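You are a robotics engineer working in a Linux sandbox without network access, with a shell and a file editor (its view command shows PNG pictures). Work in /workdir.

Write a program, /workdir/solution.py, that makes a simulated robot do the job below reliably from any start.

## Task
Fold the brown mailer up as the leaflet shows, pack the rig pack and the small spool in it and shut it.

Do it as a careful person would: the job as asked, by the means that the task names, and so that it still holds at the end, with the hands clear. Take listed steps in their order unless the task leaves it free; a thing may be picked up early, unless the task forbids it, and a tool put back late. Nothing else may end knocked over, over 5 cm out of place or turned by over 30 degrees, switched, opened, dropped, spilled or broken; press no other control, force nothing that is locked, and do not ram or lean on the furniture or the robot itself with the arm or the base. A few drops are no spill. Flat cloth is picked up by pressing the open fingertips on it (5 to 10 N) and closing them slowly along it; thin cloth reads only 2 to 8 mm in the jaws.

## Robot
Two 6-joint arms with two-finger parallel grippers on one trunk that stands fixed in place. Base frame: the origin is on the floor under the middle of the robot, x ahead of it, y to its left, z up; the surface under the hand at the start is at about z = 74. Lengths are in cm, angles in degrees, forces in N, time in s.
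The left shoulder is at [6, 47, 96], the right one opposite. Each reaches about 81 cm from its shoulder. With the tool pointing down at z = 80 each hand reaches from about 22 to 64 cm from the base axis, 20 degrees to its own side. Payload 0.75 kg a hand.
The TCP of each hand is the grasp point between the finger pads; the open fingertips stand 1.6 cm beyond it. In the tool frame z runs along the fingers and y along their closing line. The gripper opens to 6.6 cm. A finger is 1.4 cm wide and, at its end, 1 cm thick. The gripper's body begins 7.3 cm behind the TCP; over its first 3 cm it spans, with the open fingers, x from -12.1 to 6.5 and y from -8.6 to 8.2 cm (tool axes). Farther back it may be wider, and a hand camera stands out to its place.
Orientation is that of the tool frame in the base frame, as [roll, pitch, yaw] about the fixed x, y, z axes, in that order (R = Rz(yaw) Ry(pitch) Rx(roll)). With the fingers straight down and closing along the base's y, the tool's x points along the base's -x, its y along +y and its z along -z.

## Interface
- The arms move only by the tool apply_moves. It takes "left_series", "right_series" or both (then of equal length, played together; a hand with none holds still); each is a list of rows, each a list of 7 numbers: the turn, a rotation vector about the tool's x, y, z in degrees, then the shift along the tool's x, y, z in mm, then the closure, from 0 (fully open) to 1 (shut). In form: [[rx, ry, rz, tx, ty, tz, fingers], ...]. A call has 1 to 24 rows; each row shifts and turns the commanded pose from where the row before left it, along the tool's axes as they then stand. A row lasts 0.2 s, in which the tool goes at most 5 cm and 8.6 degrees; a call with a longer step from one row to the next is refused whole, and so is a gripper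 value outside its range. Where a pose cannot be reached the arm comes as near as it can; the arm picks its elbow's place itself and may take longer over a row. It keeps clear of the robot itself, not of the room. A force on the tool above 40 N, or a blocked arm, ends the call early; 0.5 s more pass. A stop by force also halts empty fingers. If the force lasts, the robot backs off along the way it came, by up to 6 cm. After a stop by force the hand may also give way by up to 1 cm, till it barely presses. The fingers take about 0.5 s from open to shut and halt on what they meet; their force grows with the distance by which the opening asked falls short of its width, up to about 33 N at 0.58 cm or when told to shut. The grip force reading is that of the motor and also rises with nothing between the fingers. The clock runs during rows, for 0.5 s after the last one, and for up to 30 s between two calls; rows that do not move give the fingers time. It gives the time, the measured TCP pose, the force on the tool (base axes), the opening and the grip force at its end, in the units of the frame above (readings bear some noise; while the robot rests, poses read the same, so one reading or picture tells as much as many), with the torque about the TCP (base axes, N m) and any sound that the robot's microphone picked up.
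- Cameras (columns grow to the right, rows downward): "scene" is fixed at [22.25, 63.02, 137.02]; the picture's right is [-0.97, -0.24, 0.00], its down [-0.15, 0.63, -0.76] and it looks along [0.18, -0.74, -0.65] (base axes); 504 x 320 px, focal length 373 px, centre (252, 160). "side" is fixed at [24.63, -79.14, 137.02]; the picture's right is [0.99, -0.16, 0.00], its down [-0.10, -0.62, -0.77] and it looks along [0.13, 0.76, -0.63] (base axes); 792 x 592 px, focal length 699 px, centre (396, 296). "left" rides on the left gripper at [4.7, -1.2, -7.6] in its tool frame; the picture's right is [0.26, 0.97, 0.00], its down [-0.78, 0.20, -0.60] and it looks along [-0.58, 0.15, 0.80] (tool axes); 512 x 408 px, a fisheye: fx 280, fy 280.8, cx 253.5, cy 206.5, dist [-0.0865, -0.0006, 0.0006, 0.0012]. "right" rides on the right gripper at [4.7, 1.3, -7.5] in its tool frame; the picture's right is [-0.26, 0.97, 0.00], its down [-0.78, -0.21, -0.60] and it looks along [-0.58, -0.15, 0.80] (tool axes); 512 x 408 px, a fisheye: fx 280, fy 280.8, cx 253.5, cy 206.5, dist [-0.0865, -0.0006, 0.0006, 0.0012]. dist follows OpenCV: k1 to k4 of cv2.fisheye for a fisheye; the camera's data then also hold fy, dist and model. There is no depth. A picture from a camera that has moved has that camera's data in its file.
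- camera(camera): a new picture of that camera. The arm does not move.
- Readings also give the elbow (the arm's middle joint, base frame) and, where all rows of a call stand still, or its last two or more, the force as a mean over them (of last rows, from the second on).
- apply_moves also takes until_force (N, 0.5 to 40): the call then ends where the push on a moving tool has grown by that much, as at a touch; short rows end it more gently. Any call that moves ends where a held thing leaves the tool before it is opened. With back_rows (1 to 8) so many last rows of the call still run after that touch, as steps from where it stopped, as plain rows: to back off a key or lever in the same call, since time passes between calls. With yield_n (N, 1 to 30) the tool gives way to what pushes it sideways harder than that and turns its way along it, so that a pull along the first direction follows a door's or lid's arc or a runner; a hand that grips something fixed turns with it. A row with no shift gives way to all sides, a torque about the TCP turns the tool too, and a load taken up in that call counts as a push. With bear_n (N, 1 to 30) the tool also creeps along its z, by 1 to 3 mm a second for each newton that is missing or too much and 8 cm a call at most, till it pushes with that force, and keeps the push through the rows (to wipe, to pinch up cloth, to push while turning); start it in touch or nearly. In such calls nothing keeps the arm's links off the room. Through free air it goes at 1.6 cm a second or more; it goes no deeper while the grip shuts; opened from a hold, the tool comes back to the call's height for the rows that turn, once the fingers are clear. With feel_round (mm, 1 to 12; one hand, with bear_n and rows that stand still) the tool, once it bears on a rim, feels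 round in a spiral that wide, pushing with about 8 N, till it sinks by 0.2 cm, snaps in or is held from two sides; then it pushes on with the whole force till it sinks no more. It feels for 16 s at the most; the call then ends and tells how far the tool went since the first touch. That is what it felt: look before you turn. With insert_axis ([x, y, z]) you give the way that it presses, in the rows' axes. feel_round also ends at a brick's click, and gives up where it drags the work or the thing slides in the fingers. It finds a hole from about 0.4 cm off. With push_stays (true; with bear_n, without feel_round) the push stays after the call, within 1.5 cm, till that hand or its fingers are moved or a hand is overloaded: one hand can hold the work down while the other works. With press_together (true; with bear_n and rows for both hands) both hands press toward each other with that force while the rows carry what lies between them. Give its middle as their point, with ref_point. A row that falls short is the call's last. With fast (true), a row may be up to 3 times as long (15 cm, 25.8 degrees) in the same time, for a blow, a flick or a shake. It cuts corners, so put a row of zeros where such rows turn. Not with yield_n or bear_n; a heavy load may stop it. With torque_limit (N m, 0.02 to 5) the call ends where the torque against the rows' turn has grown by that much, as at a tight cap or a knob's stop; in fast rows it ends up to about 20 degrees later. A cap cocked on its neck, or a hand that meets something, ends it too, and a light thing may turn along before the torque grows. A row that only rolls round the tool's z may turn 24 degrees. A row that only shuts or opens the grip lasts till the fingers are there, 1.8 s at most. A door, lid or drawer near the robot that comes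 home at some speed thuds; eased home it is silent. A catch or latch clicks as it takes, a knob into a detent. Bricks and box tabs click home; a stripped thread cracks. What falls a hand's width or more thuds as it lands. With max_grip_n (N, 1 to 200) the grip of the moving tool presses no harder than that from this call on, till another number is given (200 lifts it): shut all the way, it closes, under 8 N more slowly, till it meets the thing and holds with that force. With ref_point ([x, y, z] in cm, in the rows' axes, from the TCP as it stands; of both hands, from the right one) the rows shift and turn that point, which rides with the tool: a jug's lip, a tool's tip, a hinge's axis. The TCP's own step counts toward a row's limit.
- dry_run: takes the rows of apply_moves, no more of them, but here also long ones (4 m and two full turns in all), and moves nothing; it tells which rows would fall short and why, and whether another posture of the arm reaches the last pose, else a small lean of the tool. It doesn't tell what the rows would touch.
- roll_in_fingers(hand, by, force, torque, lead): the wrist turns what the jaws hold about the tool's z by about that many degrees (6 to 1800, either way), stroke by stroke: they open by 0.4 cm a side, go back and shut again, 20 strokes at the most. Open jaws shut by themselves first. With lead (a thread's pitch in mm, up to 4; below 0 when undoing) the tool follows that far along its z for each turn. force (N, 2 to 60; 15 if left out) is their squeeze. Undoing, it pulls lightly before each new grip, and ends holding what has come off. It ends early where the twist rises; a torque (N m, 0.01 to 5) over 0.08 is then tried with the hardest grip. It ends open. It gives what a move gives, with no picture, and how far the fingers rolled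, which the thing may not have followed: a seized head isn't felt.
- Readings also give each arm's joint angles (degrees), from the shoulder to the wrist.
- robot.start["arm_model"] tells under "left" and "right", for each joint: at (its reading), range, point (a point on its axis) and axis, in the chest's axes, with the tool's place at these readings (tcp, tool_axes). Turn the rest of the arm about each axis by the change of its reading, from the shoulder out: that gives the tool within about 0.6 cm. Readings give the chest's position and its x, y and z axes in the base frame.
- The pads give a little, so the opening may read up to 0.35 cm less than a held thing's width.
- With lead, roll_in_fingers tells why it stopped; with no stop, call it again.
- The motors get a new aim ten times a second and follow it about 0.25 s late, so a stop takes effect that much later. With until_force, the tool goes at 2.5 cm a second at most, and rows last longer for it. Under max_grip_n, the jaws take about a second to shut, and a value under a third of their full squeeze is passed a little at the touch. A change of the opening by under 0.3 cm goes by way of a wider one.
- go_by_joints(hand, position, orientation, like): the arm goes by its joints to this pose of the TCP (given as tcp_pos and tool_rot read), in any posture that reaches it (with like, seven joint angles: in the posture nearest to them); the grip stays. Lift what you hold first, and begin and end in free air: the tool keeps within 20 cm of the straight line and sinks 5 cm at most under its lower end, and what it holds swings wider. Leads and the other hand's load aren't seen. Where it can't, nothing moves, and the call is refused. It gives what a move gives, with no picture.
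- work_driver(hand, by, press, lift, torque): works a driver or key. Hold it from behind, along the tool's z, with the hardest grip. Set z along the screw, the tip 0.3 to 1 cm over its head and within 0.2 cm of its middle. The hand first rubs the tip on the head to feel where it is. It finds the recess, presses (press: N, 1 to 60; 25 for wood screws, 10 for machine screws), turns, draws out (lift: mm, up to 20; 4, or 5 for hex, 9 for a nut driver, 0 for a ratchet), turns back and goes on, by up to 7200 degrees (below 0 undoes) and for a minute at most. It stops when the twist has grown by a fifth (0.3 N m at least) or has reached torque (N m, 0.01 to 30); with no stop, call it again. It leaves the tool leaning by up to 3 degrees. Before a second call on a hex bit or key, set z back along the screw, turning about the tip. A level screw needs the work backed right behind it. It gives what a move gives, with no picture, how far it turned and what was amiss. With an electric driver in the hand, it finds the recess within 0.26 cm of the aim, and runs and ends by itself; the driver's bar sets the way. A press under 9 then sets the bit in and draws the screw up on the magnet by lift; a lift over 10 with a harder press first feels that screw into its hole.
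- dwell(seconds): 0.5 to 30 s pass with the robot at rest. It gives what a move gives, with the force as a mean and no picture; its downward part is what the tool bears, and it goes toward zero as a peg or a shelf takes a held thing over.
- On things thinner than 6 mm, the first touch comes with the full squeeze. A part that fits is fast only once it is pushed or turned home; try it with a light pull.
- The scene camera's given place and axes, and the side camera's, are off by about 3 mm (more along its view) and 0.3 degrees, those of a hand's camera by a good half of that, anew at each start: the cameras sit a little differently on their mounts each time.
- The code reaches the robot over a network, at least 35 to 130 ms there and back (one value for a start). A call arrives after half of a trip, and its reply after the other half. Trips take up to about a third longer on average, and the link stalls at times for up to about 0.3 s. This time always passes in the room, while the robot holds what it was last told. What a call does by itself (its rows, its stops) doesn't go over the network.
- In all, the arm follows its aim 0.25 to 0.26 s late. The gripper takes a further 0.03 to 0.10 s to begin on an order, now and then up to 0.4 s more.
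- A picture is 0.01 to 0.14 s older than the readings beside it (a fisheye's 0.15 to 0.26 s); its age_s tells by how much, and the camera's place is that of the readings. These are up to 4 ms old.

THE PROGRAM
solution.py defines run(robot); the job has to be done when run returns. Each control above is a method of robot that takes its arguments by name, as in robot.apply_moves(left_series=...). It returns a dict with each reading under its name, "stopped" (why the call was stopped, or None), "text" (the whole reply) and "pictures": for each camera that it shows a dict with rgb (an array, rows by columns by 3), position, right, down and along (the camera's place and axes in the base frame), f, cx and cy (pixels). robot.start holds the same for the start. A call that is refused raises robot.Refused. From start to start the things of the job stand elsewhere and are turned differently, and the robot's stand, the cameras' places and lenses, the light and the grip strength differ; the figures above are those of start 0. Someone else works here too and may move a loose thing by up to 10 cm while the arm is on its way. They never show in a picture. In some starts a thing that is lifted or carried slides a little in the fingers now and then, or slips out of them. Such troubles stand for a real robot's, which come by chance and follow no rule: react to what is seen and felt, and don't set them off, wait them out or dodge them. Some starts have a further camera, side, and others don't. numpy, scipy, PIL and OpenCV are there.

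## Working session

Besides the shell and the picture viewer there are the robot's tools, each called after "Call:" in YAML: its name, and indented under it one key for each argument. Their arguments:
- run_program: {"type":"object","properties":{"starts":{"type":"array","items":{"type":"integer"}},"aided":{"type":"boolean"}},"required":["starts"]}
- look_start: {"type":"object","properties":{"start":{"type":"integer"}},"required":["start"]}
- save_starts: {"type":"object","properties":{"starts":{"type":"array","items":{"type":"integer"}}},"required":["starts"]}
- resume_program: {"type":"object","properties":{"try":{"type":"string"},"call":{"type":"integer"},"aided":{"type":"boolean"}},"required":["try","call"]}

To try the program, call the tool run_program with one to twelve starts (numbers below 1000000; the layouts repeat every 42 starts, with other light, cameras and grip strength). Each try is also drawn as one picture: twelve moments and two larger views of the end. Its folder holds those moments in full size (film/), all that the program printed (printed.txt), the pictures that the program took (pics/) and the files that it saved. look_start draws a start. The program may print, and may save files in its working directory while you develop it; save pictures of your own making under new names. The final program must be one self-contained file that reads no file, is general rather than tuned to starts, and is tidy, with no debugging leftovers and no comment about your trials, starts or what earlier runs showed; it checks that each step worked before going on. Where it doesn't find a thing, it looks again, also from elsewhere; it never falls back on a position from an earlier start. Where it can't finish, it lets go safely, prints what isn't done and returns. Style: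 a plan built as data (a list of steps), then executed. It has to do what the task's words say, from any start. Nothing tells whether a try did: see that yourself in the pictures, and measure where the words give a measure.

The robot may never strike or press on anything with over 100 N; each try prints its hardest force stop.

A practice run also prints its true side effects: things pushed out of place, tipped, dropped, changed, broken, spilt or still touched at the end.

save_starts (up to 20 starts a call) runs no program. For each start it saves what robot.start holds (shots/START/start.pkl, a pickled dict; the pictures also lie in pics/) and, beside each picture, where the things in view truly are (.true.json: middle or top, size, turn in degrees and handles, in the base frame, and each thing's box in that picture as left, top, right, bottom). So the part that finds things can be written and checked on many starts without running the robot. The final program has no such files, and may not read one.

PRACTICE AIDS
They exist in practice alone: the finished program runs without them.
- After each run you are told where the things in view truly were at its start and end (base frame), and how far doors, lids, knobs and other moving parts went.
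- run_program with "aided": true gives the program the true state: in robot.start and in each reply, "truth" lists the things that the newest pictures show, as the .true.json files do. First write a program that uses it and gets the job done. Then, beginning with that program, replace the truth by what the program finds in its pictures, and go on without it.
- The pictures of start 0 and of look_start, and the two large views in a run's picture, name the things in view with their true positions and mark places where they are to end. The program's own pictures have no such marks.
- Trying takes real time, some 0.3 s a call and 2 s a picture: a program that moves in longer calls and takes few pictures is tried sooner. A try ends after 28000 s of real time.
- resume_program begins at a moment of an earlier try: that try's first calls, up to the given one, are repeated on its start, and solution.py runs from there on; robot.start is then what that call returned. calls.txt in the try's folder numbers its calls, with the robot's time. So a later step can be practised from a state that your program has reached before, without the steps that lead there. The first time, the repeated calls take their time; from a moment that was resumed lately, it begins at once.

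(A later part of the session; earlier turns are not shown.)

```bash
cd /workdir; cat core.py
```

```text
import numpy as np, cv2, pickle, re
from scipy.spatial.transform import Rotation as Rot
from scipy.optimize import least_squares
from scipy.ndimage import map_coordinates
np.set_printoptions(precision=2,suppress=True,linewidth=170)
EX,EY,EZ=np.eye(3)
TABLE=74.0
def unit(v): v=np.asarray(v,float); return v/np.linalg.norm(v)
def turn(vec):
    return cv2.Rodrigues(np.radians(np.asarray(vec,float)))[0]
def rot(axis,deg): return turn(unit(axis)*deg)
def rv(R): return np.degrees(Rot.from_matrix(R).as_rotvec())
def frame(z,y):
    z=unit(z); y=np.asarray(y,float); y=unit(y-z*(y@z)); return np.column_stack([np.cross(y,z),y,z])
def sind(a): return np.sin(np.radians(a))
def cosd(a): return np.cos(np.radians(a))
def wrap(a): return (a+180)%360-180
SH={'left':np.array([6,47,96.]),'right':np.array([6,-47,96.])}
SIGN={'left':-1,'right':1}
TOOL=np.array([[0,0,1.],[0,1,0],[-1,0,0]])
LO=np.array([-175,-104,2,-175,-105,-175.]);HI=np.array([175,70,178,175,126,175.])
TIP=1.6
def fk(h,q):
    s=SIGN[h]; A=turn(EZ*s*q[0]); e=SH[h]+A@turn(EY*q[1])@[5.955,0,30]; B=A@turn(EY*(q[1]+q[2]-90)); w=e+B@[30,0,0]
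    R=B@turn(EX*s*q[3])@turn(EY*q[4])@turn(EX*s*q[5])@TOOL
    return w+19.97*R[:,2],R
def ik(h,p,R,near=None):
    s=SIGN[h]; w=np.asarray(p)-19.97*R[:,2]-SH[h]; az=np.degrees(np.arctan2(w[1],w[0])); r=np.hypot(w[0],w[1]); D=np.linalg.norm(w); L=30.585
    if D>60.55: return None
    q2=90-11.227-np.degrees(np.arctan2(w[2],r)+np.arccos((L*L+D*D-900)/(2*L*D)))
    q4=191.227-np.degrees(np.arccos((L*L+900-D*D)/(2*L*30)))
    M=(turn(EZ*az)@turn(EY*(q2+q4-90))).T@R@TOOL.T
    b=np.degrees(np.arccos(np.clip(M[0,0],-1,1))); a=np.degrees(np.arctan2(M[1,0],-M[2,0])); c=np.degrees(np.arctan2(M[0,1],M[0,2]))
    sols=[np.array([s*az,q2,q4,s*a,b,s*c]),np.array([s*az,q2,q4,wrap(s*a+180),-b,wrap(s*c+180)])]
    return sols[0] if near is None else min(sols,key=lambda q:abs(q-near).sum())
def read_pose(r,h): return np.array(r[h+'_tcp_pos']), Rot.from_euler('xyz',r[h+'_tool_rot'],degrees=True).as_matrix()
def read_joints(r,h):
    q=np.delete(np.array(r[h+'_joint angles']),2); return q
def project(c,P):
    q=(np.asarray(P)-c['position'])@np.array([c['right'],c['down'],c['along']]).T
    if c.get('model')=='fisheye':
        r=np.hypot(q[...,0],q[...,1])+1e-9; th=np.minimum(np.arctan2(r,q[...,2]),1.6); k=c['dist']; t2=th*th
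        d=th*(1+t2*(k[0]+t2*(k[1]+t2*(k[2]+t2*k[3]))))/r
        return np.stack([c['cx']+c['f']*d*q[...,0],c['cy']+c['fy']*d*q[...,1]],-1)
    z=np.maximum(q[...,2],1e-3)
    return np.stack([c['cx']+c['f']*q[...,0]/z,c['cy']+c['f']*q[...,1]/z],-1)
def moved(c,shift,R,about):
    o=dict(c); o['position']=about+R@(c['position']-about)+shift
    for k in('right','down','along'): o[k]=R@c[k]
    return o

def grav(h,q):
    "torque (Nm) that gravity puts on each joint, in the joint's + direction"
    s=SIGN[h]; A=turn(EZ*s*q[0]); e=A@turn(EY*q[1])@[5.955,0,30]; B=A@turn(EY*(q[1]+q[2]-90)); w=e+B@[30,0,0]; C=B@turn(EX*s*q[3]); R=C@turn(EY*q[4])@turn(EX*s*q[5])@TOOL
    ax=[EZ*s,A[:,1],A[:,1],s*B[:,0],C[:,1],s*R[:,2]]; at=[0*e,0*e,e,w,w,w]
    ms=[(1,.79,.69*e),(2,.74,e+(w-e)*.62),(5,.75,w+R@[-.5,0,8.5])]
    return np.array([sum(m*.0981*((c-at[j])[0]*ax[j][1]-(c-at[j])[1]*ax[j][0]) for k,m,c in ms if k>=j) for j in range(6)])
class Arm:
    def __init__(s,name,r):
        s.name=name; s.cal=np.zeros(12); s.grip=0.
        s.aim=read_pose(r,name); s.q=read_joints(r,name); s.want=s.q.copy(); s.dir=np.zeros(6)
        s.edge=np.zeros((2,6)); s.seen=np.ones((2,6))
    def true(s,q,cal=None):
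        "fingertip point and tool axes at the read joint angles q"
        cal=s.cal if cal is None else cal
        p,R=fk(s.name,q+cal[:6]); return p+cal[6:9]+TIP*R[:,2],R
    def solve(s,p,R,near=None):
        q=ik(s.name,p-s.cal[6:9]-TIP*R[:,2],R,None if near is None else near+s.cal[:6])
        if q is None: return None
        q=q-s.cal[:6]
        return q if (q>LO+1).all() and (q<HI-1).all() else None
    @property
    def goal(s): return s.true(s.want)
    @property
    def now(s): return s.true(s.q)
    def lag(s,q,d):
        "expected reading minus command for joints that last moved in direction d"
        g=grav(s.name,q)
        mid=np.array([0,.15,.35,0,0,0])+g*[0,.17,0,.7,.5,0]; half=np.array([.17,.55+.08*abs(g[1]),.45,.22,.22,.22])
        return mid-d*half+s.edge[0]*(1+d)/2+s.edge[1]*(1-d)/2
    push=np.zeros(3)
    def commands(s,path):
        out=[]; at=s.q.copy(); d=s.dir.copy()
        for q,_,F in path:
            dq=q-at; mv=abs(dq)>.08
            d=np.where(mv,np.sign(dq),d); at=np.where(mv,q,at); e=d.copy(); bend=0
            if F.any():
                T=jacobian(s.name,q)[:3].T@F*1.8/np.pi; bend=T/KP
                e*=max(0,1-np.linalg.norm(F)/8)
            out.append((q-s.lag(q,e)+bend,d.copy()))
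        return out

class Rig:
    def __init__(s,robot):
        s.robot=robot; s.r=robot.start; s.arms={h:Arm(h,s.r) for h in SH}; s.calls=0; s.log=[]
        s.L,s.R=s.arms['left'],s.arms['right']
    def __getstate__(s):
        return {k:v for k,v in s.__dict__.items() if k not in('robot','log')}
    def take(s,r):
        s.calls+=1; s.r={k:v for k,v in r.items() if k!='pictures'}
        for h,a in s.arms.items():
            q=read_joints(r,h); fine=ik(h,*read_pose(r,h),q)
            a.q=fine if fine is not None and abs(fine-q).max()<.3 else q
        extra=[l for l in r['text'].split('\n') if not l.startswith(('time','left_','right_','chest','left joints','right joints','stops so far'))]
        if extra or r['stopped']: print('   !!',[e[:170] for e in extra])
    def jump(s,a,p,R):
        s.jumpq(a,a.solve(np.asarray(p,float),R,a.want))
    def jumpq(s,a,q):
        pc,Rc=fk(a.name,q)
        s.take(s.robot.go_by_joints(hand=a.name,position=pc.tolist(),orientation=Rot.from_matrix(Rc).as_euler('xyz',degrees=True).tolist(),like=np.insert(q,2,0).tolist()))
        a.aim=(pc,Rc); a.want=q; a.dir=np.zeros(6); a.push=np.zeros(3)
    def line(s,a,ways,step=3.,ang=6.):
        "joint rows through the fingertip poses ways"
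        p,R=a.goal; g=a.grip; q=a.want; F=a.push; out=[]
        for w in ways:
            if not isinstance(w,dict): w=dict(zip(('p','R','grip','step'),w))
            get=lambda k,d:d if w.get(k) is None else w[k]
            p1,R1,g1,F1=np.asarray(get('p',p),float),get('R',R),get('grip',g),np.asarray(get('push',F),float)
            v=rv(R.T@R1); n=int(max(get('rows',1),np.ceil(np.linalg.norm(p1-p)/get('step',step)-1e-6),np.ceil(np.linalg.norm(v)/ang-1e-6)))
            for i in range(1,n+1):
                q=a.solve(p+(p1-p)*i/n,R@turn(v*i/n),q)
                if q is None: raise RuntimeError(f'{a.name} out of reach {p+(p1-p)*i/n}')
                out.append((q,g1,F+(F1-F)*i/n))
            p,R,g,F=p1,R1,g1,F1
        return out
    def play(s,paths,free=False,**kw):
        n=max(len(p) for p in paths.values())
        paths={a:p+[p[-1]]*(n-len(p)) for a,p in paths.items()}
        cmds={a:a.commands(p) for a,p in paths.items()}
        rows={a:[] for a in paths}; marks=[]; aim={a:a.aim for a in paths}
        for i in range(n):
            to={a:fk(a.name,cmds[a][i][0]) for a in paths}
            k=int(np.ceil(max([1e-3]+[max(np.linalg.norm(to[a][0]-aim[a][0])/4.9,np.linalg.norm(rv(aim[a][1].T@to[a][1]))/8.5) for a in paths])))
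            for j in range(k):
                for a in paths:
                    p,R=aim[a]; v=rv(R.T@to[a][1])/(k-j); d=(to[a][0]-p)/(k-j)
                    rows[a].append([float(x) for x in(*v,*(R.T@d*10),paths[a][i][1])]); aim[a]=(p+d,R@turn(v))
                marks.append((i,dict(aim)))
        for b in range(0,len(marks),24):
            before={a:a.q for a in paths}
            s.take(s.robot.apply_moves(**{a.name+'_series':rows[a][b:b+24] for a in paths},**kw))
            i,aims=marks[min(b+23,len(marks)-1)]
            for a in paths:
                a.aim=aims[a]; a.want,a.grip,a.push=paths[a][i]; a.dir=cmds[a][i][1]
                s.log.append((a.name,free,a.want,cmds[a][i][0],a.q,a.dir,s.r[a.name+'_ft_force']))
                if free and b+24>=len(marks):
                    prev=paths[a][i-2][0] if i>=2 else before[a]
                    err=a.q-a.want
                    for j in range(6):
                        if (a.want[j]-prev[j])*a.dir[j]>.4 and abs(err[j])<2:
                            e=int(a.dir[j]<0); a.seen[e,j]+=1; a.edge[e,j]+=err[j]*max(.25,1/a.seen[e,j])
            if 'out of reach' in s.r['text']: raise RuntimeError('fell short')
            if s.r['stopped']:
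                for a in paths: a.aim=read_pose(s.r,a.name); a.want=a.q.copy(); a.push=np.zeros(3)
                if 'left the tool' in s.r['stopped']:
                    i=marks[min(b+int(re.search(r'row (\d+)',s.r['stopped'])[1])-1,len(marks)-1)][0]
                    for a in paths: s.jumpq(a,cmds[a][i][0]); a.want,a.grip,a.push=paths[a][i]; a.dir=cmds[a][i][1]
                    return s.play({a:[(p[i][0],p[i][1]*.9,p[i][2])]+p[min(i+1,n-1):] for a,p in paths.items()},free,**kw)
                break
        return s.r
    def go(s,a,*ways,step=3.,ang=6.,free=False,**kw):
        return s.play({a:s.line(a,ways,step,ang)},free,**kw)
    def pic(s,cam):
        c=s.robot.camera(camera=cam); s.calls+=1; s.r['truth']=c.get('truth'); p=c['pictures'][cam]
        if cam in s.arms: p['q']=s.arms[cam].q.copy(); p['hand']=cam
        return p
    def camera_of(s,p,cal=None):
        "the picture's camera at its calibrated place"
        a=s.arms[p['hand']]; cal=a.cal if cal is None else cal
        p0,R0=a.true(p['q'],np.zeros(12)); p1,R1=a.true(p['q'],cal)
        return moved(p,p1-p0+R1@cal[9:12],R1@R0.T,p0)

HALF=[(0,26.2),(5.1,26.2),(6.2,25.9),(7.0,25.1),(7.3,24),(7.3,21.05),(7.85,21.05),(7.85,20.35),(12.7,18.65),(12.7,15.5),(11.5,13.7),(10.3,12.4),(9,11.55),(8.4,11.2),(8.55,10.8),(10.8,10.65),(13.3,9.2),(13.3,6),(13.1,5.35),(14.7,5.3),(14.7,4.95),(20.95,4.6),(20.95,.95),(21.3,.9),(21.3,-.9),(20.95,-.95),(20.95,-4.6),(14.7,-4.95),(14.7,-5.3),(13.1,-5.35),(13.3,-6),(13.3,-9.15),(10.8,-10.6),(8.55,-10.75),(8.55,-10.95),(1.05,-10.95),(.75,-10.2),(0,-9.9)]
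OUT=np.array(HALF+[(-x,y) for x,y in HALF[-2:0:-1]],float)
def samples(step=.5):
    P=[];N=[]
    for a,b in zip(OUT,np.roll(OUT,-1,0)):
        L=np.linalg.norm(b-a); n=int(L/step)
        if L<1: continue
        t=(b-a)/L
        for k in range(n): P.append([*(a+(b-a)*(k+.5)/n),0]); N.append([-t[1],t[0],0])
    return np.array(P),np.array(N)
P2,N2=samples()
def brownness(rgb):
    im=cv2.GaussianBlur(rgb.astype(np.float32),(0,0),.8)
    return (im[...,0]-im[...,2])/(im.sum(-1)+30), im.sum(-1)
def fit_flat(c,pose,about,ranges=(34,26,18,12,8,5,3,3)):
    Rz=turn(EZ*pose[2]); N=N2@Rz.T; P=P2@Rz.T+[pose[0],pose[1],TABLE+.3]
    P[:,2]-=.25*(((c['position']-P)*N).sum(1)>0)
    f,lum=brownness(c['rgb']); x=np.zeros(6); dark=.55*np.percentile(lum,70)
    cam=lambda x:moved(c,x[:3],turn(x[3:]),about)
    for rng in ranges:
        m=cam(x); u=project(m,P); T=np.cross(N,EZ); t=project(m,P+T*.1)-u; n=np.c_[-t[:,1],t[:,0]]; n/=np.linalg.norm(n,axis=1,keepdims=True)+1e-9
        n*=np.sign((n*(project(m,P+N*.1)-u)).sum(1))[:,None]
        s=np.arange(-rng-3,rng+3.01,.5); uv=u[:,None]+n[:,None]*s[None,:,None]
        F=map_coordinates(f,[uv[...,1],uv[...,0]],order=1,cval=np.nan); L=map_coordinates(lum,[uv[...,1],uv[...,0]],order=1,cval=0)
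        G=np.nan_to_num(np.where((L[:,12:]>dark)&(L[:,:-12]>dark),F[:,3:-9]-F[:,9:-3],0)); k=G.argmax(1); ok=(G.max(1)>.06)&((P-m['position'])@m['along']>1)
        w=np.maximum(G-.6*G.max(1,keepdims=True),0)*(abs(np.arange(G.shape[1])-k[:,None])<=5)
        tgt=u+n*((w*s[6:-6]).sum(1)/(w.sum(1)+1e-9))[:,None]
        res=lambda x:np.r_[((project(cam(x),P[ok])-tgt[ok])*n[ok]).sum(1),x[:3]/2,x[3:]/10]
        r=least_squares(res,x,loss='cauchy',f_scale=max(.7,rng/5)); x=r.x
    e=abs(res(x)[:-6])
    return cam(x),int((e<1).sum()),np.linalg.inv(r.jac.T@r.jac)
def axes(c): return np.array([c['right'],c['down'],c['along']]).T
def calibrate(rig,a,shots):
    "shots: (picture, true camera, covariance)"
    sd=np.array([2,1,1,4,4,4,.7,.7,.7,.18,.18,.18])
    def res(cal,w=True):
        out=[]
        for p,c,cov in shots:
            m=rig.camera_of(p,cal); tip=a.true(p['q'],cal)[0]; D=axes(c)@axes(m).T
            e=np.r_[c['position']+D@(tip-m['position'])-tip,rv(D)]
            out.append(np.linalg.solve(np.linalg.cholesky(cov*2+np.diag([.1]*3+[.3]*3)**2),e) if w else e)
        return np.r_[np.ravel(out),cal/sd] if w else np.array(out)
    a.cal=least_squares(res,a.cal,loss='soft_l1',f_scale=2).x
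    return res(a.cal,False)

def jacobian(h,q):
    p,R=fk(h,q); J=np.zeros((6,6))
    for j in range(6):
        e=np.zeros(6); e[j]=.01; p1,R1=fk(h,q+e); J[:,j]=np.r_[p1-p,rv(R1@R.T)]/.01
    return J
KP=np.array([2.6,4.4,5.5,.9,1.7,.5])
def drop(R,grip=1):
    "how far the lowest corner of the fingertips lies under their middle"
    return .67*abs(R[2,0])+(.8+3.4*(1-grip))*abs(R[2,1])
def torques(a,F):
    return (jacobian(a.name,a.q)[:3].T@F)*180/np.pi/100
def raw(rig,cmds,still=2):
    ser={}
    for a,q in cmds.items():
        p,R=a.aim; p1,R1=fk(a.name,q)
        ser[a.name+'_series']=[[float(x) for x in(*rv(R.T@R1),*(R.T@(p1-p)*10),a.grip)]]+[[0,0,0,0,0,0,float(a.grip)]]*still
        a.aim=(p1,R1)
    rig.take(rig.robot.apply_moves(**ser))
    for a in cmds:
        if rig.r['stopped']: a.aim=read_pose(rig.r,a.name)
        a.want=a.q.copy()
def force(rig,a): return np.array(rig.r.get(a.name+'_mean force') or rig.r[a.name+'_ft_force'])
def press(rig,a,F,tries=4,tol=3):
    F=np.asarray(F,float)
    q=a.q-a.lag(a.q,np.zeros(6))+torques(a,F)/KP+[0,.4,.1,0,0,0]
    for i in range(tries):
        raw(rig,{a:q}); e=F+force(rig,a)
        print('   press',force(rig,a),a.now[0])
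        if np.linalg.norm(e)<tol: break
        q=q+torques(a,e*min(1,8/np.linalg.norm(e)))/KP*.8
def both(rig,ways,**kw):
    return rig.play({a:rig.line(a,w) for a,w in ways.items()},**kw)

HINGES={'front':(None,(0,-5.15),(0,-1)),'back':(None,(0,5.15),(0,1)),'lid':('back',(0,10.95),(0,1)),'tuck':('lid',(0,20.96),(0,1))}
for side,sg in (('L',-1),('R',1)):
    for name,parent,x in (('fear','front',8.5),('bear','back',8.5),('wing','lid',7.68),('outer',None,8.83),('top','outer'+side,14.62),('inner','top'+side,15.31)):
        HINGES[name+side]=(parent,(sg*x,0),(sg,0))
def place(panel,angles):
    "rotation and shift that take a point of the flat blank's middle plane to its folded place"
    if panel is None or panel=='base': return np.eye(3),np.array([0,0,.15])
    parent,at,out=HINGES[panel]; R,t=place(parent,angles); at=np.array([*at,0.])
    H=turn(np.array([out[1],-out[0],0.])*angles.get(panel,0))
    return R@H,t+R@(at-H@at)

def flipped(q): return np.r_[q[:3],wrap(q[3]+180),-q[4],wrap(q[5]+180)]
```

```bash
cd /workdir; cat job.py; cat geo.py; cat exp.py; cat fake.py; cat solution.py
```

```text
from geo import *
import exp
G=lambda w:float(np.clip(1-w/6.6,0,1))
def way(p,R=None,grip=None,**more): return dict(p=p,R=R,grip=grip,**more)
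def arm_points(a,q,grip):
    "points on the hand and forearm"
    p,R=a.true(q); elbow=SH[a.name]+turn(EZ*SIGN[a.name]*q[0])@turn(EY*q[1])@[5.955,0,30]; wrist=p-21.6*R[:,2]
    return hand_points(p,R,grip)[::3],wrist+np.linspace(0,1,14)[:,None]*(elbow-wrist)
def apart(A,B):
    from scipy.spatial.distance import cdist
    return min(cdist(A[0],B[0]).min(),cdist(A[0],B[1]).min()-3.5,cdist(A[1],B[0]).min()-3.5,cdist(A[1],B[1]).min()-7)-1.5
def raised(a,q,lift):
    "the same wrist angles with the wrist higher, drawn in where the arm would be stretched"
    if lift==0: return q
    p,R=fk(a.name,q); w=p-19.97*R[:,2]-SH[a.name]+lift*EZ
    w[:2]*=min(1,np.sqrt(max(56**2-w[2]**2,400))/np.hypot(*w[:2]))
    return np.r_[ik(a.name,w+SH[a.name]+19.97*R[:,2],R)[:3],q[3:]]
class Stuck(Exception): pass
class Job:
    foot=62
    def __init__(s,rig):
        s.rig=rig; s.L,s.R=rig.L,rig.R; s.box=None
    def look(s,*cams):
        A=dict(s.box.angles) if s.box else {}
        for c in cams or('scene','side','left'):
            s.rig.pic(c); s.note(A)
        return s.box
    def note(s,A=None):
        A=dict(s.box.angles) if A is None else A
        A.update({exp.NAMES.get(k,k):v for k,v in exp.angs(s.rig).items()}); m=exp.truth(s.rig).get('brown mailer')
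        s.box=Box([*m['centre'][:2],m['yaw']] if m else s.box.pose,A)
        if m: s.tilt=m['tilt']; s.z=m['centre'][2]
    shown={}
    def rep(s,tag,a=None):
        s.note(); a=a or s.L; b=s.box; r=s.rig.r; new={k:v for k,v in b.angles.items() if abs(v-s.shown.get(k,0))>1.5}; s.shown={**s.shown,**new}
        print(tag,'%.0f'%r['time'],((a.now[0]-a.goal[0])@b.R).round(1),'w%.1f/%.0f'%(r[a.name+'_grip_width'],r[a.name+'_finger_force']),(r[a.name+'_ft_force']@b.R).round().astype(int),' '.join(f'{k}={v:.0f}' for k,v in new.items()),b.pose,f'TILT {s.tilt}' if s.tilt else '')
    def other(s,a):
        o=s.R if a is s.L else s.L
        return arm_points(o,o.want,o.grip)
    def room(s,a,q,grip,box,other,skip=-1,ignore=()):
        out=gaps(box,*a.true(q),grip,skip,ignore,s.foot); out['arm']=apart(arm_points(a,q,grip),other)
        return worst(out)
    def rate(s,a,ways,flip,ignore=()):
        "the first posture of a move and how much room the whole move leaves"
        q=None; R=None; grip=a.grip; Q=[]; other=s.other(a); least=(9,'')
        for w in ways:
            p=p if w.get('p') is None else w['p']; R=R if w.get('R') is None else w['R']; grip=grip if w.get('grip') is None else w['grip']
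            n=ik(a.name,p-a.cal[6:9]-TIP*R[:,2],R,None if q is None else q+a.cal[:6])
            if n is None: return (-9,'reach'),None
            n=(flipped(n) if q is None and flip else n)-a.cal[:6]
            q=n if q is None else q+wrap(n-q); Q.append((q,grip,w))
        J=np.array([q for q,_,_ in Q]); least=(round(min(margin(J)-2,abs(J[:,4]).min()-12)/5,1),'joints')
        if least[0]>0:
            for q,grip,w in Q: least=min(least,s.room(a,q,grip,w.get('box',s.box),other,w.get('skip',6.5),ignore))
        return least,J[0]
    def best(s,a,options,ignore=(),enough=1.5):
        found=[]
        for key,ways in options.items():
            for flip in(False,True):
                least,q=s.rate(a,ways,flip,ignore)
                found.append((min(least[0],enough)-(0 if q is None else abs(q-a.want)[3:].sum()/2000),least,key,flip,q))
        return max(found,key=lambda f:f[0])
    def start(s,a,options,ignore=(),enough=1.5):
        "go to the beginning of the option that leaves most room"
        score,least,key,flip,q=s.best(a,options,ignore,enough); print('  choice',key,flip,least)
        if least[0]<0: raise Stuck('no room')
        s.travel(a,q,options[key][0].get('grip')); return key
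    def travel(s,a,q,grip=None):
        grip=a.grip if grip is None else grip; other=s.other(a); found=[]
        room=lambda q,g:s.room(a,q,g,s.box,other)[0]
        ends=room(a.want,a.grip),room(q,grip)
        for up,down in((0,0),(4,4),(9,9),(15,15),(22,22),(30,30)):
            stops=[a.want,raised(a,a.want,up),raised(a,q,down),q]
            legs=[np.linspace(u,v,int(max(abs(v-u)*[2,2,2,1,1,1])/7)+2)[1:] for u,v in zip(stops,stops[1:])]
            path=np.vstack(legs); far=np.minimum(ends[0]-.3+np.abs(path-a.want).max(1)/10,ends[1]-.3+np.abs(path-q).max(1)/10)
            slack=min(room(x,min(grip,a.grip))-min(2,f) for x,f in zip(path,far)); found.append((slack,legs))
            if slack>=0: break
        slack,legs=max(found,key=lambda f:f[0])
        if slack<0: print('  tight travel',slack)
        if slack<-1.5: raise Stuck('no way')
        rows=lambda leg,g:[(x,g,np.zeros(3)) for x in leg]
        if abs(np.vstack(legs)[:,4]).min()>15 and q[4]*a.want[4]>0:
            s.rig.play({a:rows(legs[0],a.grip)+rows(legs[1],grip)+rows(legs[2],grip)},max_grip_n=200)
        else:
            for leg in legs:
                if abs(leg[-1]-a.want).max()>.1: s.rig.jumpq(a,leg[-1])
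            s.rig.play({a:rows([q]*2,grip)},max_grip_n=200)
    def go(s,a,*ways,**kw):
        r=s.rig.go(a,*ways,**kw)
        if r['stopped']: raise Stuck(r['stopped'])
        return r
    def wait(s,t): s.rig.take(s.rig.robot.dwell(seconds=t))

    def straddle_ways(s,box,panel,along,spin,top,lean,width=None):
        hinge,az,length={'front':((along,-5.15),90,5.8),'bearL':((-8.5,along),0,4.8),'innerL':((-15.31,along),0,5.64),'innerR':((15.31,along),180,5.64)}[panel]
        angle=box.angles.get(panel,0); reach=length*cosd(angle)+.15*sind(angle); c=float(np.clip(6.15-reach,.45,.5+angle/25)); span=min(6.6,reach+c+.9)
        n=box.R@[cosd(az),sind(az),0]; H=box.at(*hinge,0)
        def at(th,w,F,g,up=0,**k):
            u=n*cosd(th)-EZ*sind(th)
            p=H+(c+.85)*n+.3*EZ-(w/2+.85)*u if th>=0 else H+c*n+max(.3,(w+.85)*sind(-th))*EZ-w/2*u
            return way(p+(up+.67*abs(sind(lean)))*EZ,box.tool(az,th,az+spin,lean),g,push=-F*EZ,**k)
        w=reach+c-.3; g=G(w-1.1); width=width or w
        return ([at(-3,span,0,G(span),1.5+length*sind(angle)),at(-3,span,0,G(span),.6),at(-2.5,span,22,G(span),rows=3)],[at(-2.5,w,22,g,rows=2)],
                [at(th,width-.012*th,22,g) for th in np.arange(1,top+1,5.)],
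                [at(top,width-.012*top,0,g,.3,rows=2),at(top-5,width-.012*top,0,0,1),at(0,6.6,0,0,1.5),at(0,6.6,0,0,6)])
    def ratchet(s,panel,alongs,goal,leans=(0,)):
        a=s.L
        for attempt in range(6):
            if s.box.angles.get(panel,0)>=goal: return
            key=s.start(a,{(x,spin,41,lean):sum(s.straddle_ways(s.box,panel,x,spin,41,lean),[]) for x in alongs for spin in(0,180) for lean in leans},(panel,))
            down,squeeze,_,_=s.straddle_ways(s.box,panel,*key); box=s.box
            s.go(a,*down); s.go(a,*squeeze,max_grip_n=11)
            _,_,lift,leave=s.straddle_ways(box,panel,*key,s.rig.r['left_grip_width'])
            s.go(a,*lift); s.rep('up'); s.go(a,*leave); s.look(); s.rep('left')
        raise Stuck('ratchet')
    def pinched(s,box,states,panel,at,edge,az,sign,slack=.9):
        """Ways to fork a panel of the box, to shut on it so that it turns to the first state, and to lead it through the other states."""
        first=states[0]; p,R=first.pinch(panel,at,az,sign); up=first.panel(panel)[0][:,2]
        tip=lambda b:b.pinch(panel,edge,az)[0]; depth=np.linalg.norm(np.subtract(edge,at)); shut=[]
        for b in [box]+between(box,first):
            w=depth*abs(np.tan(np.radians(first.angles[panel]-b.angles[panel])))
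            shut.append(way(p+tip(b)-tip(first)+up*w/2,R,G(w+.3),box=b))
        w=(1-shut[0]['grip'])*6.6+2*slack; p=shut[0]['p']
        return ([way(p-(depth+2)*R[:,2],R,G(w)),way(p,R,G(w),skip=1.)],[dict(shut[0],rows=2)]+shut[1:]+[dict(grip=1,rows=2)],
                [way(*b.pinch(panel,at,az,sign),1,box=b) for b in states])
    def grasp(s,a,fork,shut):
        s.go(a,fork[1],free=True); s.rep('fork',a); s.go(a,*shut,max_grip_n=200); s.rep('shut',a)
        if not .05<s.rig.r[a.name+'_grip_width']<1.4: raise Stuck('missed')
    def drag(s,pose,near=1.5,turned=4):
        "two pressing fingertips take the flat blank along, about two thirds as far as they go"
        a=s.L
        for attempt in range(8):
            box=s.box; off=np.array(pose)-box.pose
            if np.hypot(*off[:2])<near and abs(off[2])<turned: return
            goal=Box(box.pose+off*min(1,10/np.hypot(*off[:2]),20/max(abs(off[2]),1))); options={}
            for x in(-1,-5,3):
                for spin in(0,180):
                    p=box.at(x,0,.3); move=(goal.at(x,0,.3)-p)/.68; R=box.tool(0,0,spin); end=turn(EZ*(goal.pose[2]-box.pose[2])/.6)@R
                    options[x,spin]=[way(p+7*EZ,R,0),way(p+.8*EZ),way(p,push=-10*EZ,rows=2),way(p+move,end,step=1.5),way(p+move+.5*EZ,push=0*EZ),way(p+move+7*EZ)]
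            s.go(a,*options[s.start(a,options)][1:]); s.look(); s.rep('dragged')
        raise Stuck('drag')
    def front(s,top=128):
        a=s.L; box=s.box; first=box.folded(front=box.angles['front']+20); over=box.folded(front=top); out=[first]+between(first,over)
        options={(x,sign):s.pinched(box,out+between(over,box.folded(front=75)),'front',(x,-8.6),(x,-10.95),270,sign) for x in(5.5,0,-5.5) for sign in(1,-1)}
        fork,shut,lead=options[s.start(a,{k:v[0]+v[2][::3] for k,v in options.items()},('front',))]
        s.grasp(a,fork,shut); s.go(a,*lead[:len(out)]); s.wait(2); s.rep('over'); s.go(a,*lead[len(out):]); s.release(a); s.look(); s.rep('left')
    def back_ways(s,pose,ear,x,gam,sign,top=136,bent=-17):
        box=s.box; far=[max(box.pose[0],39),box.pose[1],-67]
        first=box.folded(bearL=max(ear,box.angles['bearL'])); up=Box(far,box.angles).folded(back=95,bearL=0); over=up.folded(back=top,bearL=bent); rest=up.folded(back=80,bearL=0)
        out=[first]+between(first,up)+between(up,over); home=between(over,up)+between(up,rest)+between(rest,Box(pose,rest.angles))
        fork,shut,lead=s.pinched(box,out+home,'bearL',(x,8.6),(-13.1,8.6),180-gam,sign,.7)
        return fork,shut,lead[:len(out)],lead[len(out):]
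    def back(s,pose):
        a=s.L; options={(ear,x,gam,sign):s.back_ways(pose,ear,x,gam,sign) for ear in(58,) for x in(-10.9,) for gam in(22,28,36) for sign in(1,-1)}
        fork,shut,out,home=options[s.start(a,{k:v[0]+v[2][::3]+v[2][-1:]+v[3][-1:] for k,v in options.items()},('bearL',))]
        s.grasp(a,fork,shut); s.go(a,*out); s.wait(3.5); s.look(); s.rep('over')
        s.go(a,*home); s.release(a); s.look(); s.rep('left')
    def release(s,a,back=5,gap=2.8):
        s.go(a,dict(grip=G(gap),rows=2)); p,R=a.goal; s.go(a,way(p-back*R[:,2]))
    def hold(s,side):
        "the right hand pinches the front wall, at the end away from the side that is folded, and presses it down"
        a=s.R; box=s.box; sx=SIDE[side]; options={}
        for tilt in(40,30,50):
            for sign in(1,-1):
                at=np.array([-sx*5.6,-8.9]); az=270-sx*tilt; edge=at+2.05/cosd(tilt)*np.array([cosd(az),sind(az)])
                options[tilt,sign]=s.pinched(box,[box.folded(front=90)],'front',at,edge,az,sign,1.3)
        fork,shut,lead=options[s.start(a,{k:v[0]+v[2] for k,v in options.items()},('front','fearL','fearR'))]
        s.grasp(a,fork,shut); s.go(a,dict(lead[0],push=-16*EZ,rows=2)); s.look(); s.rep('hold',a)
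    def hold_back(s):
        "the right hand pinches the back wall from its right end, sets it upright and presses it down"
        a=s.R; box=s.box; options={}
        for slope in(28,36,44):
            for sign in(1,-1):
                at=np.array([6.8,8.3]); edge=at+6/cosd(slope)*np.array([cosd(slope),sind(slope)])
                options[slope,sign]=s.pinched(box,[box]+between(box,box.folded(back=90)),'back',at,edge,slope,sign,1.5)
        fork,shut,lead=options[s.start(a,{k:v[0]+v[2][-1:] for k,v in options.items()},('back','bearR','lid','wingR'))]
        s.grasp(a,fork,shut); s.go(a,*lead,dict(push=-16*EZ,rows=2)); s.look(); s.rep('hold',a)
    def let_go(s):
        s.go(s.R,dict(push=0*EZ,rows=2)); s.release(s.R,7)
    def push_ways(s,panel,point,top,hand,rest):
        "the closed fingertips push a panel over to the angle top and let it come back; hand(angle) is the tool's orientation"
        def at(angle,off=0):
            b=s.box.folded(**{panel:angle}); R=hand(angle)
            return way(touching(b,panel,point,R,off),R,1,box=b)
        begin=s.box.angles.get(panel,0); first,last=at(begin,1.2),at(rest,1)
        return ([way(first['p']-6*first['R'][:,2],first['R'],1),first]+[at(e) for e in np.linspace(begin,top,14)],
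                [at(e) for e in np.linspace(top,rest+8,6)]+[last,way(last['p']-6*last['R'][:,2])])
    def push(s,panel,options):
        a=s.L; push,back=options[s.start(a,{k:v[0]+v[1][-1:] for k,v in options.items()},(panel,))]
        s.go(a,*push[1:]); s.wait(3); s.look(); s.rep('over'); s.go(a,*back); s.look(); s.rep('left')
    def crease(s,top=166):
        s.push('front',{(x,lean,spin):s.push_ways('front',(x,-9.5),top,lambda e:s.box.tool(*lean,spin),90) for x in(-3,) for lean in((270,10),(270,22),(180,15),(225,25)) for spin in range(0,360,30)})
    def ear(s,ear,top=152):
        sx=SIDE[ear[-1]]; sy=1 if ear[0]=='b' else -1; mirror=lambda az:az if sx<0 else 180-az; options={}
        for lean in((180,15),(180,35),(215,25),(215,40),(250,25)):
            for spin in range(0,360,30):
                def hand(e):
                    k=np.clip((e-15)/55,0,1) if sy>0 else 1
                    return s.box.tool(mirror(180+(lean[0]-180)*k),48+(lean[1]-48)*k,spin)
                options[lean,spin]=s.push_ways(ear,(sx*11.9,sy*7.6),top,hand,80)
        s.push(ear,options)
    def lift_ways(s,side,along,spin,lean,top=56):
        box=s.box; sx=SIDE[side]; inward=box.R@[-sx,0,0]; R=box.tool(90-90*sx,5,spin,lean); across=R[:,1]*np.sign(R[:,1]@inward)
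        def at(angle,off=0,up=0,strut=0,down=0,**k):
            t=-inward*cosd(angle)+EZ*sind(angle)
            return way(box.at(sx*8.83,along,.08+.67*abs(sind(lean))+up)+(12.12+off)*t+3.3*across,R,0,push=-strut*t-down*EZ,**k)
        return ([at(0,.9,5),at(0,.9,.9)],[at(0,.6,down=5,rows=2),at(0,strut=8,down=5,rows=2),at(0,strut=8)],
                [at(x,strut=7-x/16) for x in(.7,1.5,2.5,4,6,9,*np.arange(13,top,5),top)],[at(top,2.5)])
    def lift(s,side):
        a=s.L; options={(along,spin,lean):s.lift_ways(side,along,spin,lean) for along in(-2.6,) for spin in(0,180) for lean in(0,15,25)}
        near,touch,up,off=options[s.start(a,{k:v[0]+v[2][5::3]+v[3] for k,v in options.items()},tuple(n+side for n in('outer','top','inner')))]
        s.go(a,near[1],free=True); s.go(a,*touch); s.rep('touch'); s.go(a,*up); s.wait(1.5); s.look(); s.rep('up'); s.go(a,*off); s.look(); s.rep('left')
    def side_ways(s,side,along,spin,lean,depth=1.7):
        box=s.box; sx=SIDE[side]; inward=box.R@[-sx,0,0]; ways=[]; outer,top,inner=[box.angles.get(n+side,0) for n in('outer','top','inner')]
        keys=np.array([[outer,top,inner,18,0],[50,top+8,inner+8,14,0],[85,top+18,inner+18,12,2.5],[90,45,45,12,5.6],[90,55,55,9,5.2],[90,68,67,3,4.],[90,80,80,0,2.5],[90,88,88,0,1.4]])
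        for t in np.arange(0,len(keys)-.9,.25):
            outer,top,inner,tilt,w=[np.interp(t,range(len(keys)),k) for k in keys.T]
            b=box.folded(**{'outer'+side:outer,'top'+side:top,'inner'+side:inner}); P,o=b.panel('inner'+side)
            R=box.tool(90-90*sx,tilt,spin,lean*np.clip(t-.4,0,1)); across=R[:,1]*np.sign(R[:,1]@inward); slope=min(outer+top+inner,360)
            slope=max(slope,102-tilt); corners=[across*(w/2+k)+R[:,0]*x for k in(0,.85) for x in(-.67,.67)]
            touch=P@[sx*20.95,along,-.15]+o-depth*(EZ*sind(slope)-inward*cosd(slope)); n=inward*sind(slope)+EZ*cosd(slope)
            corner=max(corners,key=lambda c:c@n); corner=corner-(corner@box.R[:,1])*box.R[:,1]
            p=touch-corner; p[2]=max(p[2],TABLE+.9); ways.append(way(p,R,G(w),box=b))
        first=ways[0]['p']-1.5*inward
        return [way(first+5*EZ-2*inward,ways[0]['R'],1),way(first)]+ways
    def side(s,side):
        a=s.L; options={(along,spin,lean):s.side_ways(side,along,spin,lean) for along in(-.4,-1.1) for spin in(0,180) for lean in(0,24,30)}
        ways=options[s.start(a,{k:v[::2] for k,v in options.items()},tuple(n+side for n in('outer','top','inner')))]
        for lo,hi in((1,7),(7,11),(11,15),(15,19),(19,23),(23,27),(27,99)):
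            s.go(a,*ways[lo:hi]); s.look(); s.rep(f'side {hi}')
        s.go(a,dict(grip=1,rows=4)); s.look(); s.rep('squeeze')
        s.go(a,dict(grip=G(3),rows=4)); s.look(); s.rep('open')
        s.go(a,way(a.goal[0]+9*EZ)); s.look(); s.rep('left')
SIDE={'L':-1,'R':1}
def touching(box,panel,at,R,off=0,finger=None):
    "the fingertip place from which the finger touches the panel's outer face near a point"
    finger=np.vstack([FINGER,FINGER*[1,-1,1]]) if finger is None else finger
    P,t=box.panel(panel); n,d=SIDES[panel]; q=finger@R.T@P+[*at,0]
    over=(q[:,:2]@n.T-d).max(1)<0
    return P@[*at,-.15-off-q[over,2].max()]+t
def between(a,b,n=None):
    "states from box a to box b"
    keys=set(a.angles)|set(b.angles); d={k:b.angles.get(k,0)-a.angles.get(k,0) for k in keys}; move=b.pose-a.pose
    n=n or int(max([np.hypot(*move[:2])/1.5,abs(move[2])/4]+[abs(v)/5 for v in d.values()]))+1
    return [Box(a.pose+move*i/n,{k:a.angles.get(k,0)+d[k]*i/n for k in keys}) for i in range(1,n+1)]
def resume(robot):
    j=Job(exp.resume(robot)); j.look(); j.shown=dict(j.box.angles); return j

def fresh(robot,name='s1'):
    import pickle
    old,_=pickle.load(open(f'/workdir/ck/{name}.pkl','rb')); rig=Rig(robot)
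    for h,a in rig.arms.items(): a.cal=old.arms[h].cal
    j=Job(rig); j.look(); j.shown=dict(j.box.angles); rig.jump(rig.R,[32,-38,100],frame(-EZ,EY)); return j
from core import *
def mirrored(points): return [(-x,y) for x,y in points[::-1]]
def both_sides(points): return points+mirrored(points)
PANELS={'base':both_sides([(8.83,-5.15),(8.83,5.15)]),'front':both_sides([(8.55,-10.95),(8.55,-5.15)]),'back':both_sides([(8.55,5.15),(8.55,10.95)]),
        'lid':both_sides([(7.85,10.95),(7.85,20.96)]),'tuck':both_sides([(7.3,20.96),(7.3,24),(7.0,25.1),(6.2,25.9),(5.1,26.2)])}
EAR=[(8.5,5.5),(13.1,5.5),(13.3,6),(13.3,9.2),(10.8,10.65),(8.5,10.8)]
for name,points in {'bear':EAR,'fear':[(x,-y) for x,y in EAR[::-1]],'outer':[(8.83,-5.3),(14.62,-5.3),(14.62,5.3),(8.83,5.3)],
        'top':[(14.62,-4.95),(15.31,-4.95),(15.31,4.95),(14.62,4.95)],'inner':[(15.31,-4.92),(20.95,-4.6),(20.95,4.6),(15.31,4.92)],
        'wing':[(7.68,11.1),(9,11.55),(10.3,12.4),(11.5,13.7),(12.7,15.5),(12.7,18.65),(7.68,20.4)]}.items():
    PANELS[name+'R'],PANELS[name+'L']=points,mirrored(points)
PANELS={k:np.array(v,float) for k,v in PANELS.items()}
def sides(poly):
    t=np.roll(poly,-1,0)-poly; n=np.c_[t[:,1],-t[:,0]]/np.linalg.norm(t,axis=1)[:,None]
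    return n,(n*poly).sum(1)
SIDES={k:sides(v) for k,v in PANELS.items()}
def shell(a,b,step=1.1):
    "points on the skin of the solid between two rectangles (x0, x1, y0, y1, z)"
    a,b=np.array(a,float),np.array(b,float); n=int(abs(b[4]-a[4])/step)+2; out=[]
    for i in range(n):
        x0,x1,y0,y1,z=a+(b-a)*i/(n-1)
        xs,ys=np.linspace(x0,x1,int((x1-x0)/step)+2),np.linspace(y0,y1,int((y1-y0)/step)+2)
        out+=[(x,y,z) for x in xs for y in ys if i in(0,n-1) or x in(xs[0],xs[-1]) or y in(ys[0],ys[-1])]
    return np.array(out)
BODY=np.vstack([shell((-2,2,-7.6,7.6,-9.4),(-2,2,-7.6,7.6,-11.6)),shell((-3,3,-2.6,2.6,-11.6),(-3,3,-2.6,2.6,-24),1.6),shell((3.5,6.3,-2.3,2.3,-9),(3.5,6.6,-2.3,2.3,-12)),
    shell((-10.9,-10.2,-2.3,2.3,-10),(-12.1,-6,-2.3,2.3,-12.2)),shell((-12.1,-3,-2.3,2.3,-12.6),(-7,-3,-2.3,2.3,-16.3),1.5)])
FINGER=np.vstack([shell((-.67,.67,0,.85,0),(-2.4,2.4,0,2.2,-6.3),.9),shell((-2.4,2.4,0,2.3,-7),(-2.2,2.2,0,2.5,-9))])
def hand_points(p,R,grip,skip=-1):
    f=FINGER[FINGER[:,2]<-skip]+[0,3.3*(1-grip),0]
    return np.vstack([BODY,f,f*[1,-1,1]])@R.T+p
class Box:
    def __init__(s,pose,angles=None): s.pose=np.array(pose,float); s.angles=dict(angles or {}); s.R=turn(EZ*s.pose[2]); s.origin=np.array([*s.pose[:2],TABLE])
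    def at(s,x,y,z): return s.R@[x,y,z]+s.origin
    def local(s,p): return (p-s.origin)@s.R
    def folded(s,**angles): return Box(s.pose,{**s.angles,**angles})
    def panel(s,name):
        R,t=place(name,s.angles); return s.R@R,s.at(*t)
    def tool(s,az,tilt,spin,lean=0):
        "hand leaning by tilt toward the mailer-frame azimuth az; spin = azimuth of tool y before that; lean raises the wide side of the hand"
        return s.R@turn(np.array([-sind(az),cosd(az),0])*tilt)@frame(-EZ,[cosd(spin),sind(spin),0])@turn(-EY*lean)
    def gaps(s,points,ignore=()):
        out={}
        for name,(n,d) in SIDES.items():
            if name not in ignore:
                R,t=s.panel(name); q=(points-t)@R
                out[name]=np.hypot(np.maximum((q[:,:2]@n.T-d).max(1),0),np.maximum(abs(q[:,2])-.15,0)).min()
        return out
    def pinch(s,panel,at,az,sign=1):
        "tool lying in the panel's plane, coming from the flat azimuth az"
        R,t=s.panel(panel); return R@[*at,0]+t,frame(-R@[cosd(az),sind(az),0],sign*R[:,2])
def gaps(box,p,R,grip,skip=-1,ignore=(),foot=99):
    P=hand_points(p,R,grip,skip); out=box.gaps(P,ignore)
    out['table']=(hand_points(p,R,grip) if skip<2 else P)[:,2].min()-TABLE; out['robot']=np.maximum(P[:,0]-18.5,P[:,2]-84).min(); out['leaflet']=(foot+.25*(P[:,2]-TABLE)-P[:,0]).min()
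    return out
def worst(G):
    k=min(G,key=G.get); return round(float(G[k]),1),k
def joints(h,poses,flip=False):
    q=None; out=[]
    for p,R in poses:
        n=ik(h,p-TIP*R[:,2],R,q)
        if n is None: return None
        if q is None and flip: n=flipped(n)
        if q is not None: n=q+wrap(n-q)
        q=n; out.append(q)
    return np.array(out)
def margin(Q): return -99 if Q is None else min((Q-LO).min(),(HI-Q).min(),Q[:,2].min()-18)
from core import *
import os
class Box:
    def __init__(s,pose): s.pose=np.array(pose,float)
    @property
    def R(s): return turn(EZ*s.pose[2])
    def at(s,x,y,z): return s.R@[x,y,z]+[s.pose[0],s.pose[1],TABLE]
    def local(s,p): return s.R.T@(p-[s.pose[0],s.pose[1],TABLE])
    def tool(s,az,tilt,spin):
        "hand leaning by tilt toward the mailer-frame azimuth az; spin = azimuth of tool y before the lean"
        R0=frame(-EZ,[cosd(spin),sind(spin),0])
        return s.R@turn(np.array([-sind(az),cosd(az),0])*tilt)@R0
def truth(rig):
    return {t['name']:t for t in rig.r.get('truth') or []}
def boxtruth(rig):
    m=truth(rig)['brown mailer']; return Box([*m['centre'][:2],m['yaw']])
def show(rig,a,box,tag=''):
    T=truth(rig); m=T.get('brown mailer')
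    ang={''.join(w[0] for w in n[13:].split()):t['now'] for n,t in T.items() if 'now' in t and abs(t['now'])>0.9}
    print(tag,a.name[0],'want',box.local(a.goal[0]),'is',box.local(a.now[0]),'F',(box.R.T@rig.r[a.name+'_ft_force']).round(0),ang,(box.local(np.array(m['centre'])).round(1),round(m['yaw']-box.pose[2]),m['tilt']) if m else '')
def save(rig,name,**kw):
    pickle.dump((rig,kw),open(f'/workdir/ck/{name}.pkl','wb')); print('CHECKPOINT',name,'call',rig.calls)
def load(robot,name):
    rig,kw=pickle.load(open(f'/workdir/ck/{name}.pkl','rb')); rig.robot=robot; rig.log=[]; return rig,kw
def survey(rig,box):
    for a,o,sg in ((rig.L,rig.R,1),(rig.R,rig.L,-1)):
        az=180 if sg>0 else 0; shots=[]
        rig.jump(o,[32,-sg*38,100],frame(-EZ,EY))
        for k,(x,y,z,daz,tilt,spin) in enumerate([(9,-4,16,0,15,180),(8,-4,9,0,40,180),(5,-6,14,50,30,150),(12,-2,11,-40,30,210),(10,-5,12,20,25,230),(12,-3,15,0,35,130)]):
            p,R=box.at(-sg*x,y,z),box.tool(az+sg*daz,tilt,spin)
            if k==0: rig.jump(a,p,R)
            else: rig.go(a,(p,R,0),free=True); show(rig,a,box)
            pic=rig.pic(a.name); c,n,cov=fit_flat(rig.camera_of(pic),box.pose,a.now[0]); shots.append((pic,c,cov))
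            e=calibrate(rig,a,shots); print(n,e[-1])
        print(a.cal,'\n',e,'\n',a.edge)
def angs(rig):
    return {''.join(w[0] for w in n[13:].split()):t['now'] for n,t in truth(rig).items() if 'now' in t}
def resume(robot,name='s1',rise=2):
    "calibration from a checkpoint, commanded poses resynchronised"
    old,kw=pickle.load(open(f'/workdir/ck/{name}.pkl','rb')); rig=Rig(robot)
    for h,a in rig.arms.items():
        a.cal=old.arms[h].cal; a.grip=float(np.clip(1-robot.start[h+'_grip_width']/6.6,0,1))
    rig.take(dict(robot.start,stopped=None,text='time')); rig.calls=0
    for a in rig.arms.values():
        p,R=a.now; rig.jump(a,p+rise*EZ,R)
    return rig
G=lambda w:float(np.clip(1-w/6.6,0,1))
def straddle(rig,a,box,hinge,az,reach,top,spin,rep,press=22,grip=11,rate=5.,c=.45):
    "hinge: point (X,Y); az: inward direction; reach: horizontal distance hinge-edge"
    n=box.R@[cosd(az),sind(az),0]; H=box.at(*hinge,0)
    def pose(th,w):
        Rt=box.tool(az,th,spin); u=n*cosd(th)-EZ*sind(th)
        if th>=0: return H+(c+.85)*n+.3*EZ-(w/2+.85)*u,Rt
        return H+c*n+max(.3,(w+.85)*sind(-th))*EZ-w/2*u,Rt
    def way(th,w,F,g,up=0,**k):
        p,Rt=pose(th,w); return dict(p=p+up*EZ,R=Rt,push=-F*EZ,grip=g,**k)
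    w0=min(6.6,reach+c+.8)
    rig.go(a,way(-3,w0,0,G(w0),max(1.5,6.3-reach)),way(-3,w0,0,G(w0),.6),way(-2.5,w0,press,G(w0),rows=3)); rep('flat')
    w=reach+.15; g=G(w-1.1)
    rig.go(a,way(-2.5,w,press,g,rows=2),max_grip_n=grip); rep('squeeze')
    w=rig.r[a.name+'_grip_width']
    rig.go(a,*[way(th,w-.012*th,press,g) for th in np.arange(1,top+1,rate)]); rep('up')
    w-=.012*top
    rig.go(a,way(top,w,0,g,.3,rows=2),way(top-5,w,0,0,1),way(0,6.6,0,0,1.5)); rep('open')
NAMES={'fw':'front','bw':'back','l':'lid','tf':'tuck','lfe':'fearL','rfe':'fearR','lbe':'bearL','rbe':'bearR','llw':'wingL','rlw':'wingR','low':'outerL','row':'outerR','lwt':'topL','rwt':'topR','liw':'innerL','riw':'innerR'}
class Seen:
    "newest true values"
    def __init__(s,rig): s.rig=rig; s.A={}; s.box=None
    def update(s):
        for k,v in angs(s.rig).items(): s.A[NAMES.get(k,k)]=v
        m=truth(s.rig).get('brown mailer')
        if m: s.box=Box([*m['centre'][:2],m['yaw']]); s.tilt=m['tilt']
        return s
    def look(s,*cams):
        for c in cams or ('side',): s.rig.pic(c); s.update()
        return s.box
    def rep(s,tag,a=None):
        s.update(); a=a or s.rig.L; b=s.box; r=s.rig.r
        print(tag,'%.0f'%r['time'],b.R.T@(a.now[0]-a.goal[0]),'w',r[a.name+'_grip_width'],r[a.name+'_finger_force'],(b.R.T@r[a.name+'_ft_force']).round(0),' '.join(f'{k}={v:.0f}' for k,v in s.A.items() if abs(v)>1.5),b.pose,s.tilt or '')
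def pinch_pose(box,panel,angles,at,az,sign=1,off=0):
    "tool lying in the panel's plane, coming from the flat azimuth az"
    R,t=place(panel,angles); d=R@[cosd(az),sind(az),0]
    return box.at(*(R@[*at,off]+t)),box.R@frame(-d,sign*R[:,2])
def straddle2(rig,a,box,hinge,az,length,phi,top,spin,rep,press=22,grip=11,c=.5,end=90,back=15):
    "lift by the edge, then turn back while squeezing"
    n=box.R@[cosd(az),sind(az),0]; H=box.at(*hinge,0); reach=length*cosd(phi)
    def pose(th,w):
        Rt=box.tool(az,th,spin); u=n*cosd(th)-EZ*sind(th)
        if th>=0: return H+(c+.85)*n+.3*EZ-(w/2+.85)*u,Rt
        return H+c*n+max(.3,(w+.85)*sind(-th))*EZ-w/2*u,Rt
    def way(th,w,F,g,up=0,**k):
        p,Rt=pose(th,w); return dict(p=p+up*EZ,R=Rt,push=-F*EZ,grip=g,**k)
    w0=min(6.6,reach+c+.8)
    rig.go(a,way(-3,w0,0,G(w0),max(1.5,6.3-reach)),way(-3,w0,0,G(w0),.6),way(-2.5,w0,press,G(w0),rows=3),max_grip_n=200); rep('flat')
    w=reach+c-.3; g=G(w-1.1)
    rig.go(a,way(-2.5,w,press,g,rows=2),max_grip_n=grip); rep('squeeze')
    w=rig.r[a.name+'_grip_width']
    rig.go(a,*[way(th,w-.012*th,press,g) for th in np.arange(1,top+1,5.)]); rep('up')
    W=lambda th,f:(c+.85)*cosd(th)-.85+length*cosd(f-th)
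    f0=phi+top+12
    for lo,hi in((0,.5),(.5,1)):
        ws=[]
        for k in np.linspace(lo,hi,6)[1:]:
            th=top+(back-top)*min(1,k*1.3); w=W(th,f0+(end-f0)*k); ws.append(way(th,w,press,G(w-.9)))
        rig.go(a,*ws); rep('back')
    rig.take(rig.robot.dwell(seconds=2))
    rig.go(a,way(back,w,0,G(w-.9),.3,rows=2),way(5,w,0,G(5),.8),way(0,5,0,G(5),1.5),way(0,5,0,G(5),6),max_grip_n=200); rep('open')
"kinematic stand-in for quick offline checks of reach and room"
from job import *
import pickle,job
class FakeRig(Rig):
    def take(s,r): pass
    def play(s,paths,free=False,**kw):
        for a,p in paths.items():
            a.want,a.grip,a.push=p[-1]; a.q=a.want.copy(); s.r[a.name+'_grip_width']=max(.2,6.6*(1-a.grip)+(1.1 if kw.get('max_grip_n')==11 else 0)); s.rows=getattr(s,'rows',0)+len(p)
        s.r['stopped']=None; return s.r
    def jumpq(s,a,q): a.want=q; a.q=q.copy(); print('   jump',a.name,q.round())
class Rb:
    start=pickle.load(open('/workdir/shots/0/start.pkl','rb'))
    def dwell(s,**k): pass
class FakeJob(Job):
    def look(s,*c): return s.box
    def rep(s,*a): pass
    def note(s,*a): pass
def make(pose,**angles):
    j=FakeJob(FakeRig(Rb())); j.R.want=j.R.q=ik('right',np.array([32,-38,100.]),frame(-EZ,EY)); j.L.want=j.L.q=ik('left',np.array([36,28,102.]),frame(-EZ,EY)); j.box=Box(pose,angles); return j
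import sys; sys.path.insert(0,'/workdir')
from job import *
def run(robot):
    j=fresh(robot); j.foot=66
    try:
        j.drag((35,19,-72)); j.ratchet('bearL',(7.6,),46,(0,15))
        j.ratchet('front',(5.5,-5.5),33); j.front(136); j.back((37,14,-85)); print('CALL',j.rig.calls)
        j.hold_back(); j.ear('fearL'); j.ear('bearL'); print('CALL',j.rig.calls); j.lift('L'); j.side('L')
    except Stuck as e: print('STUCK',e); j.look()
```

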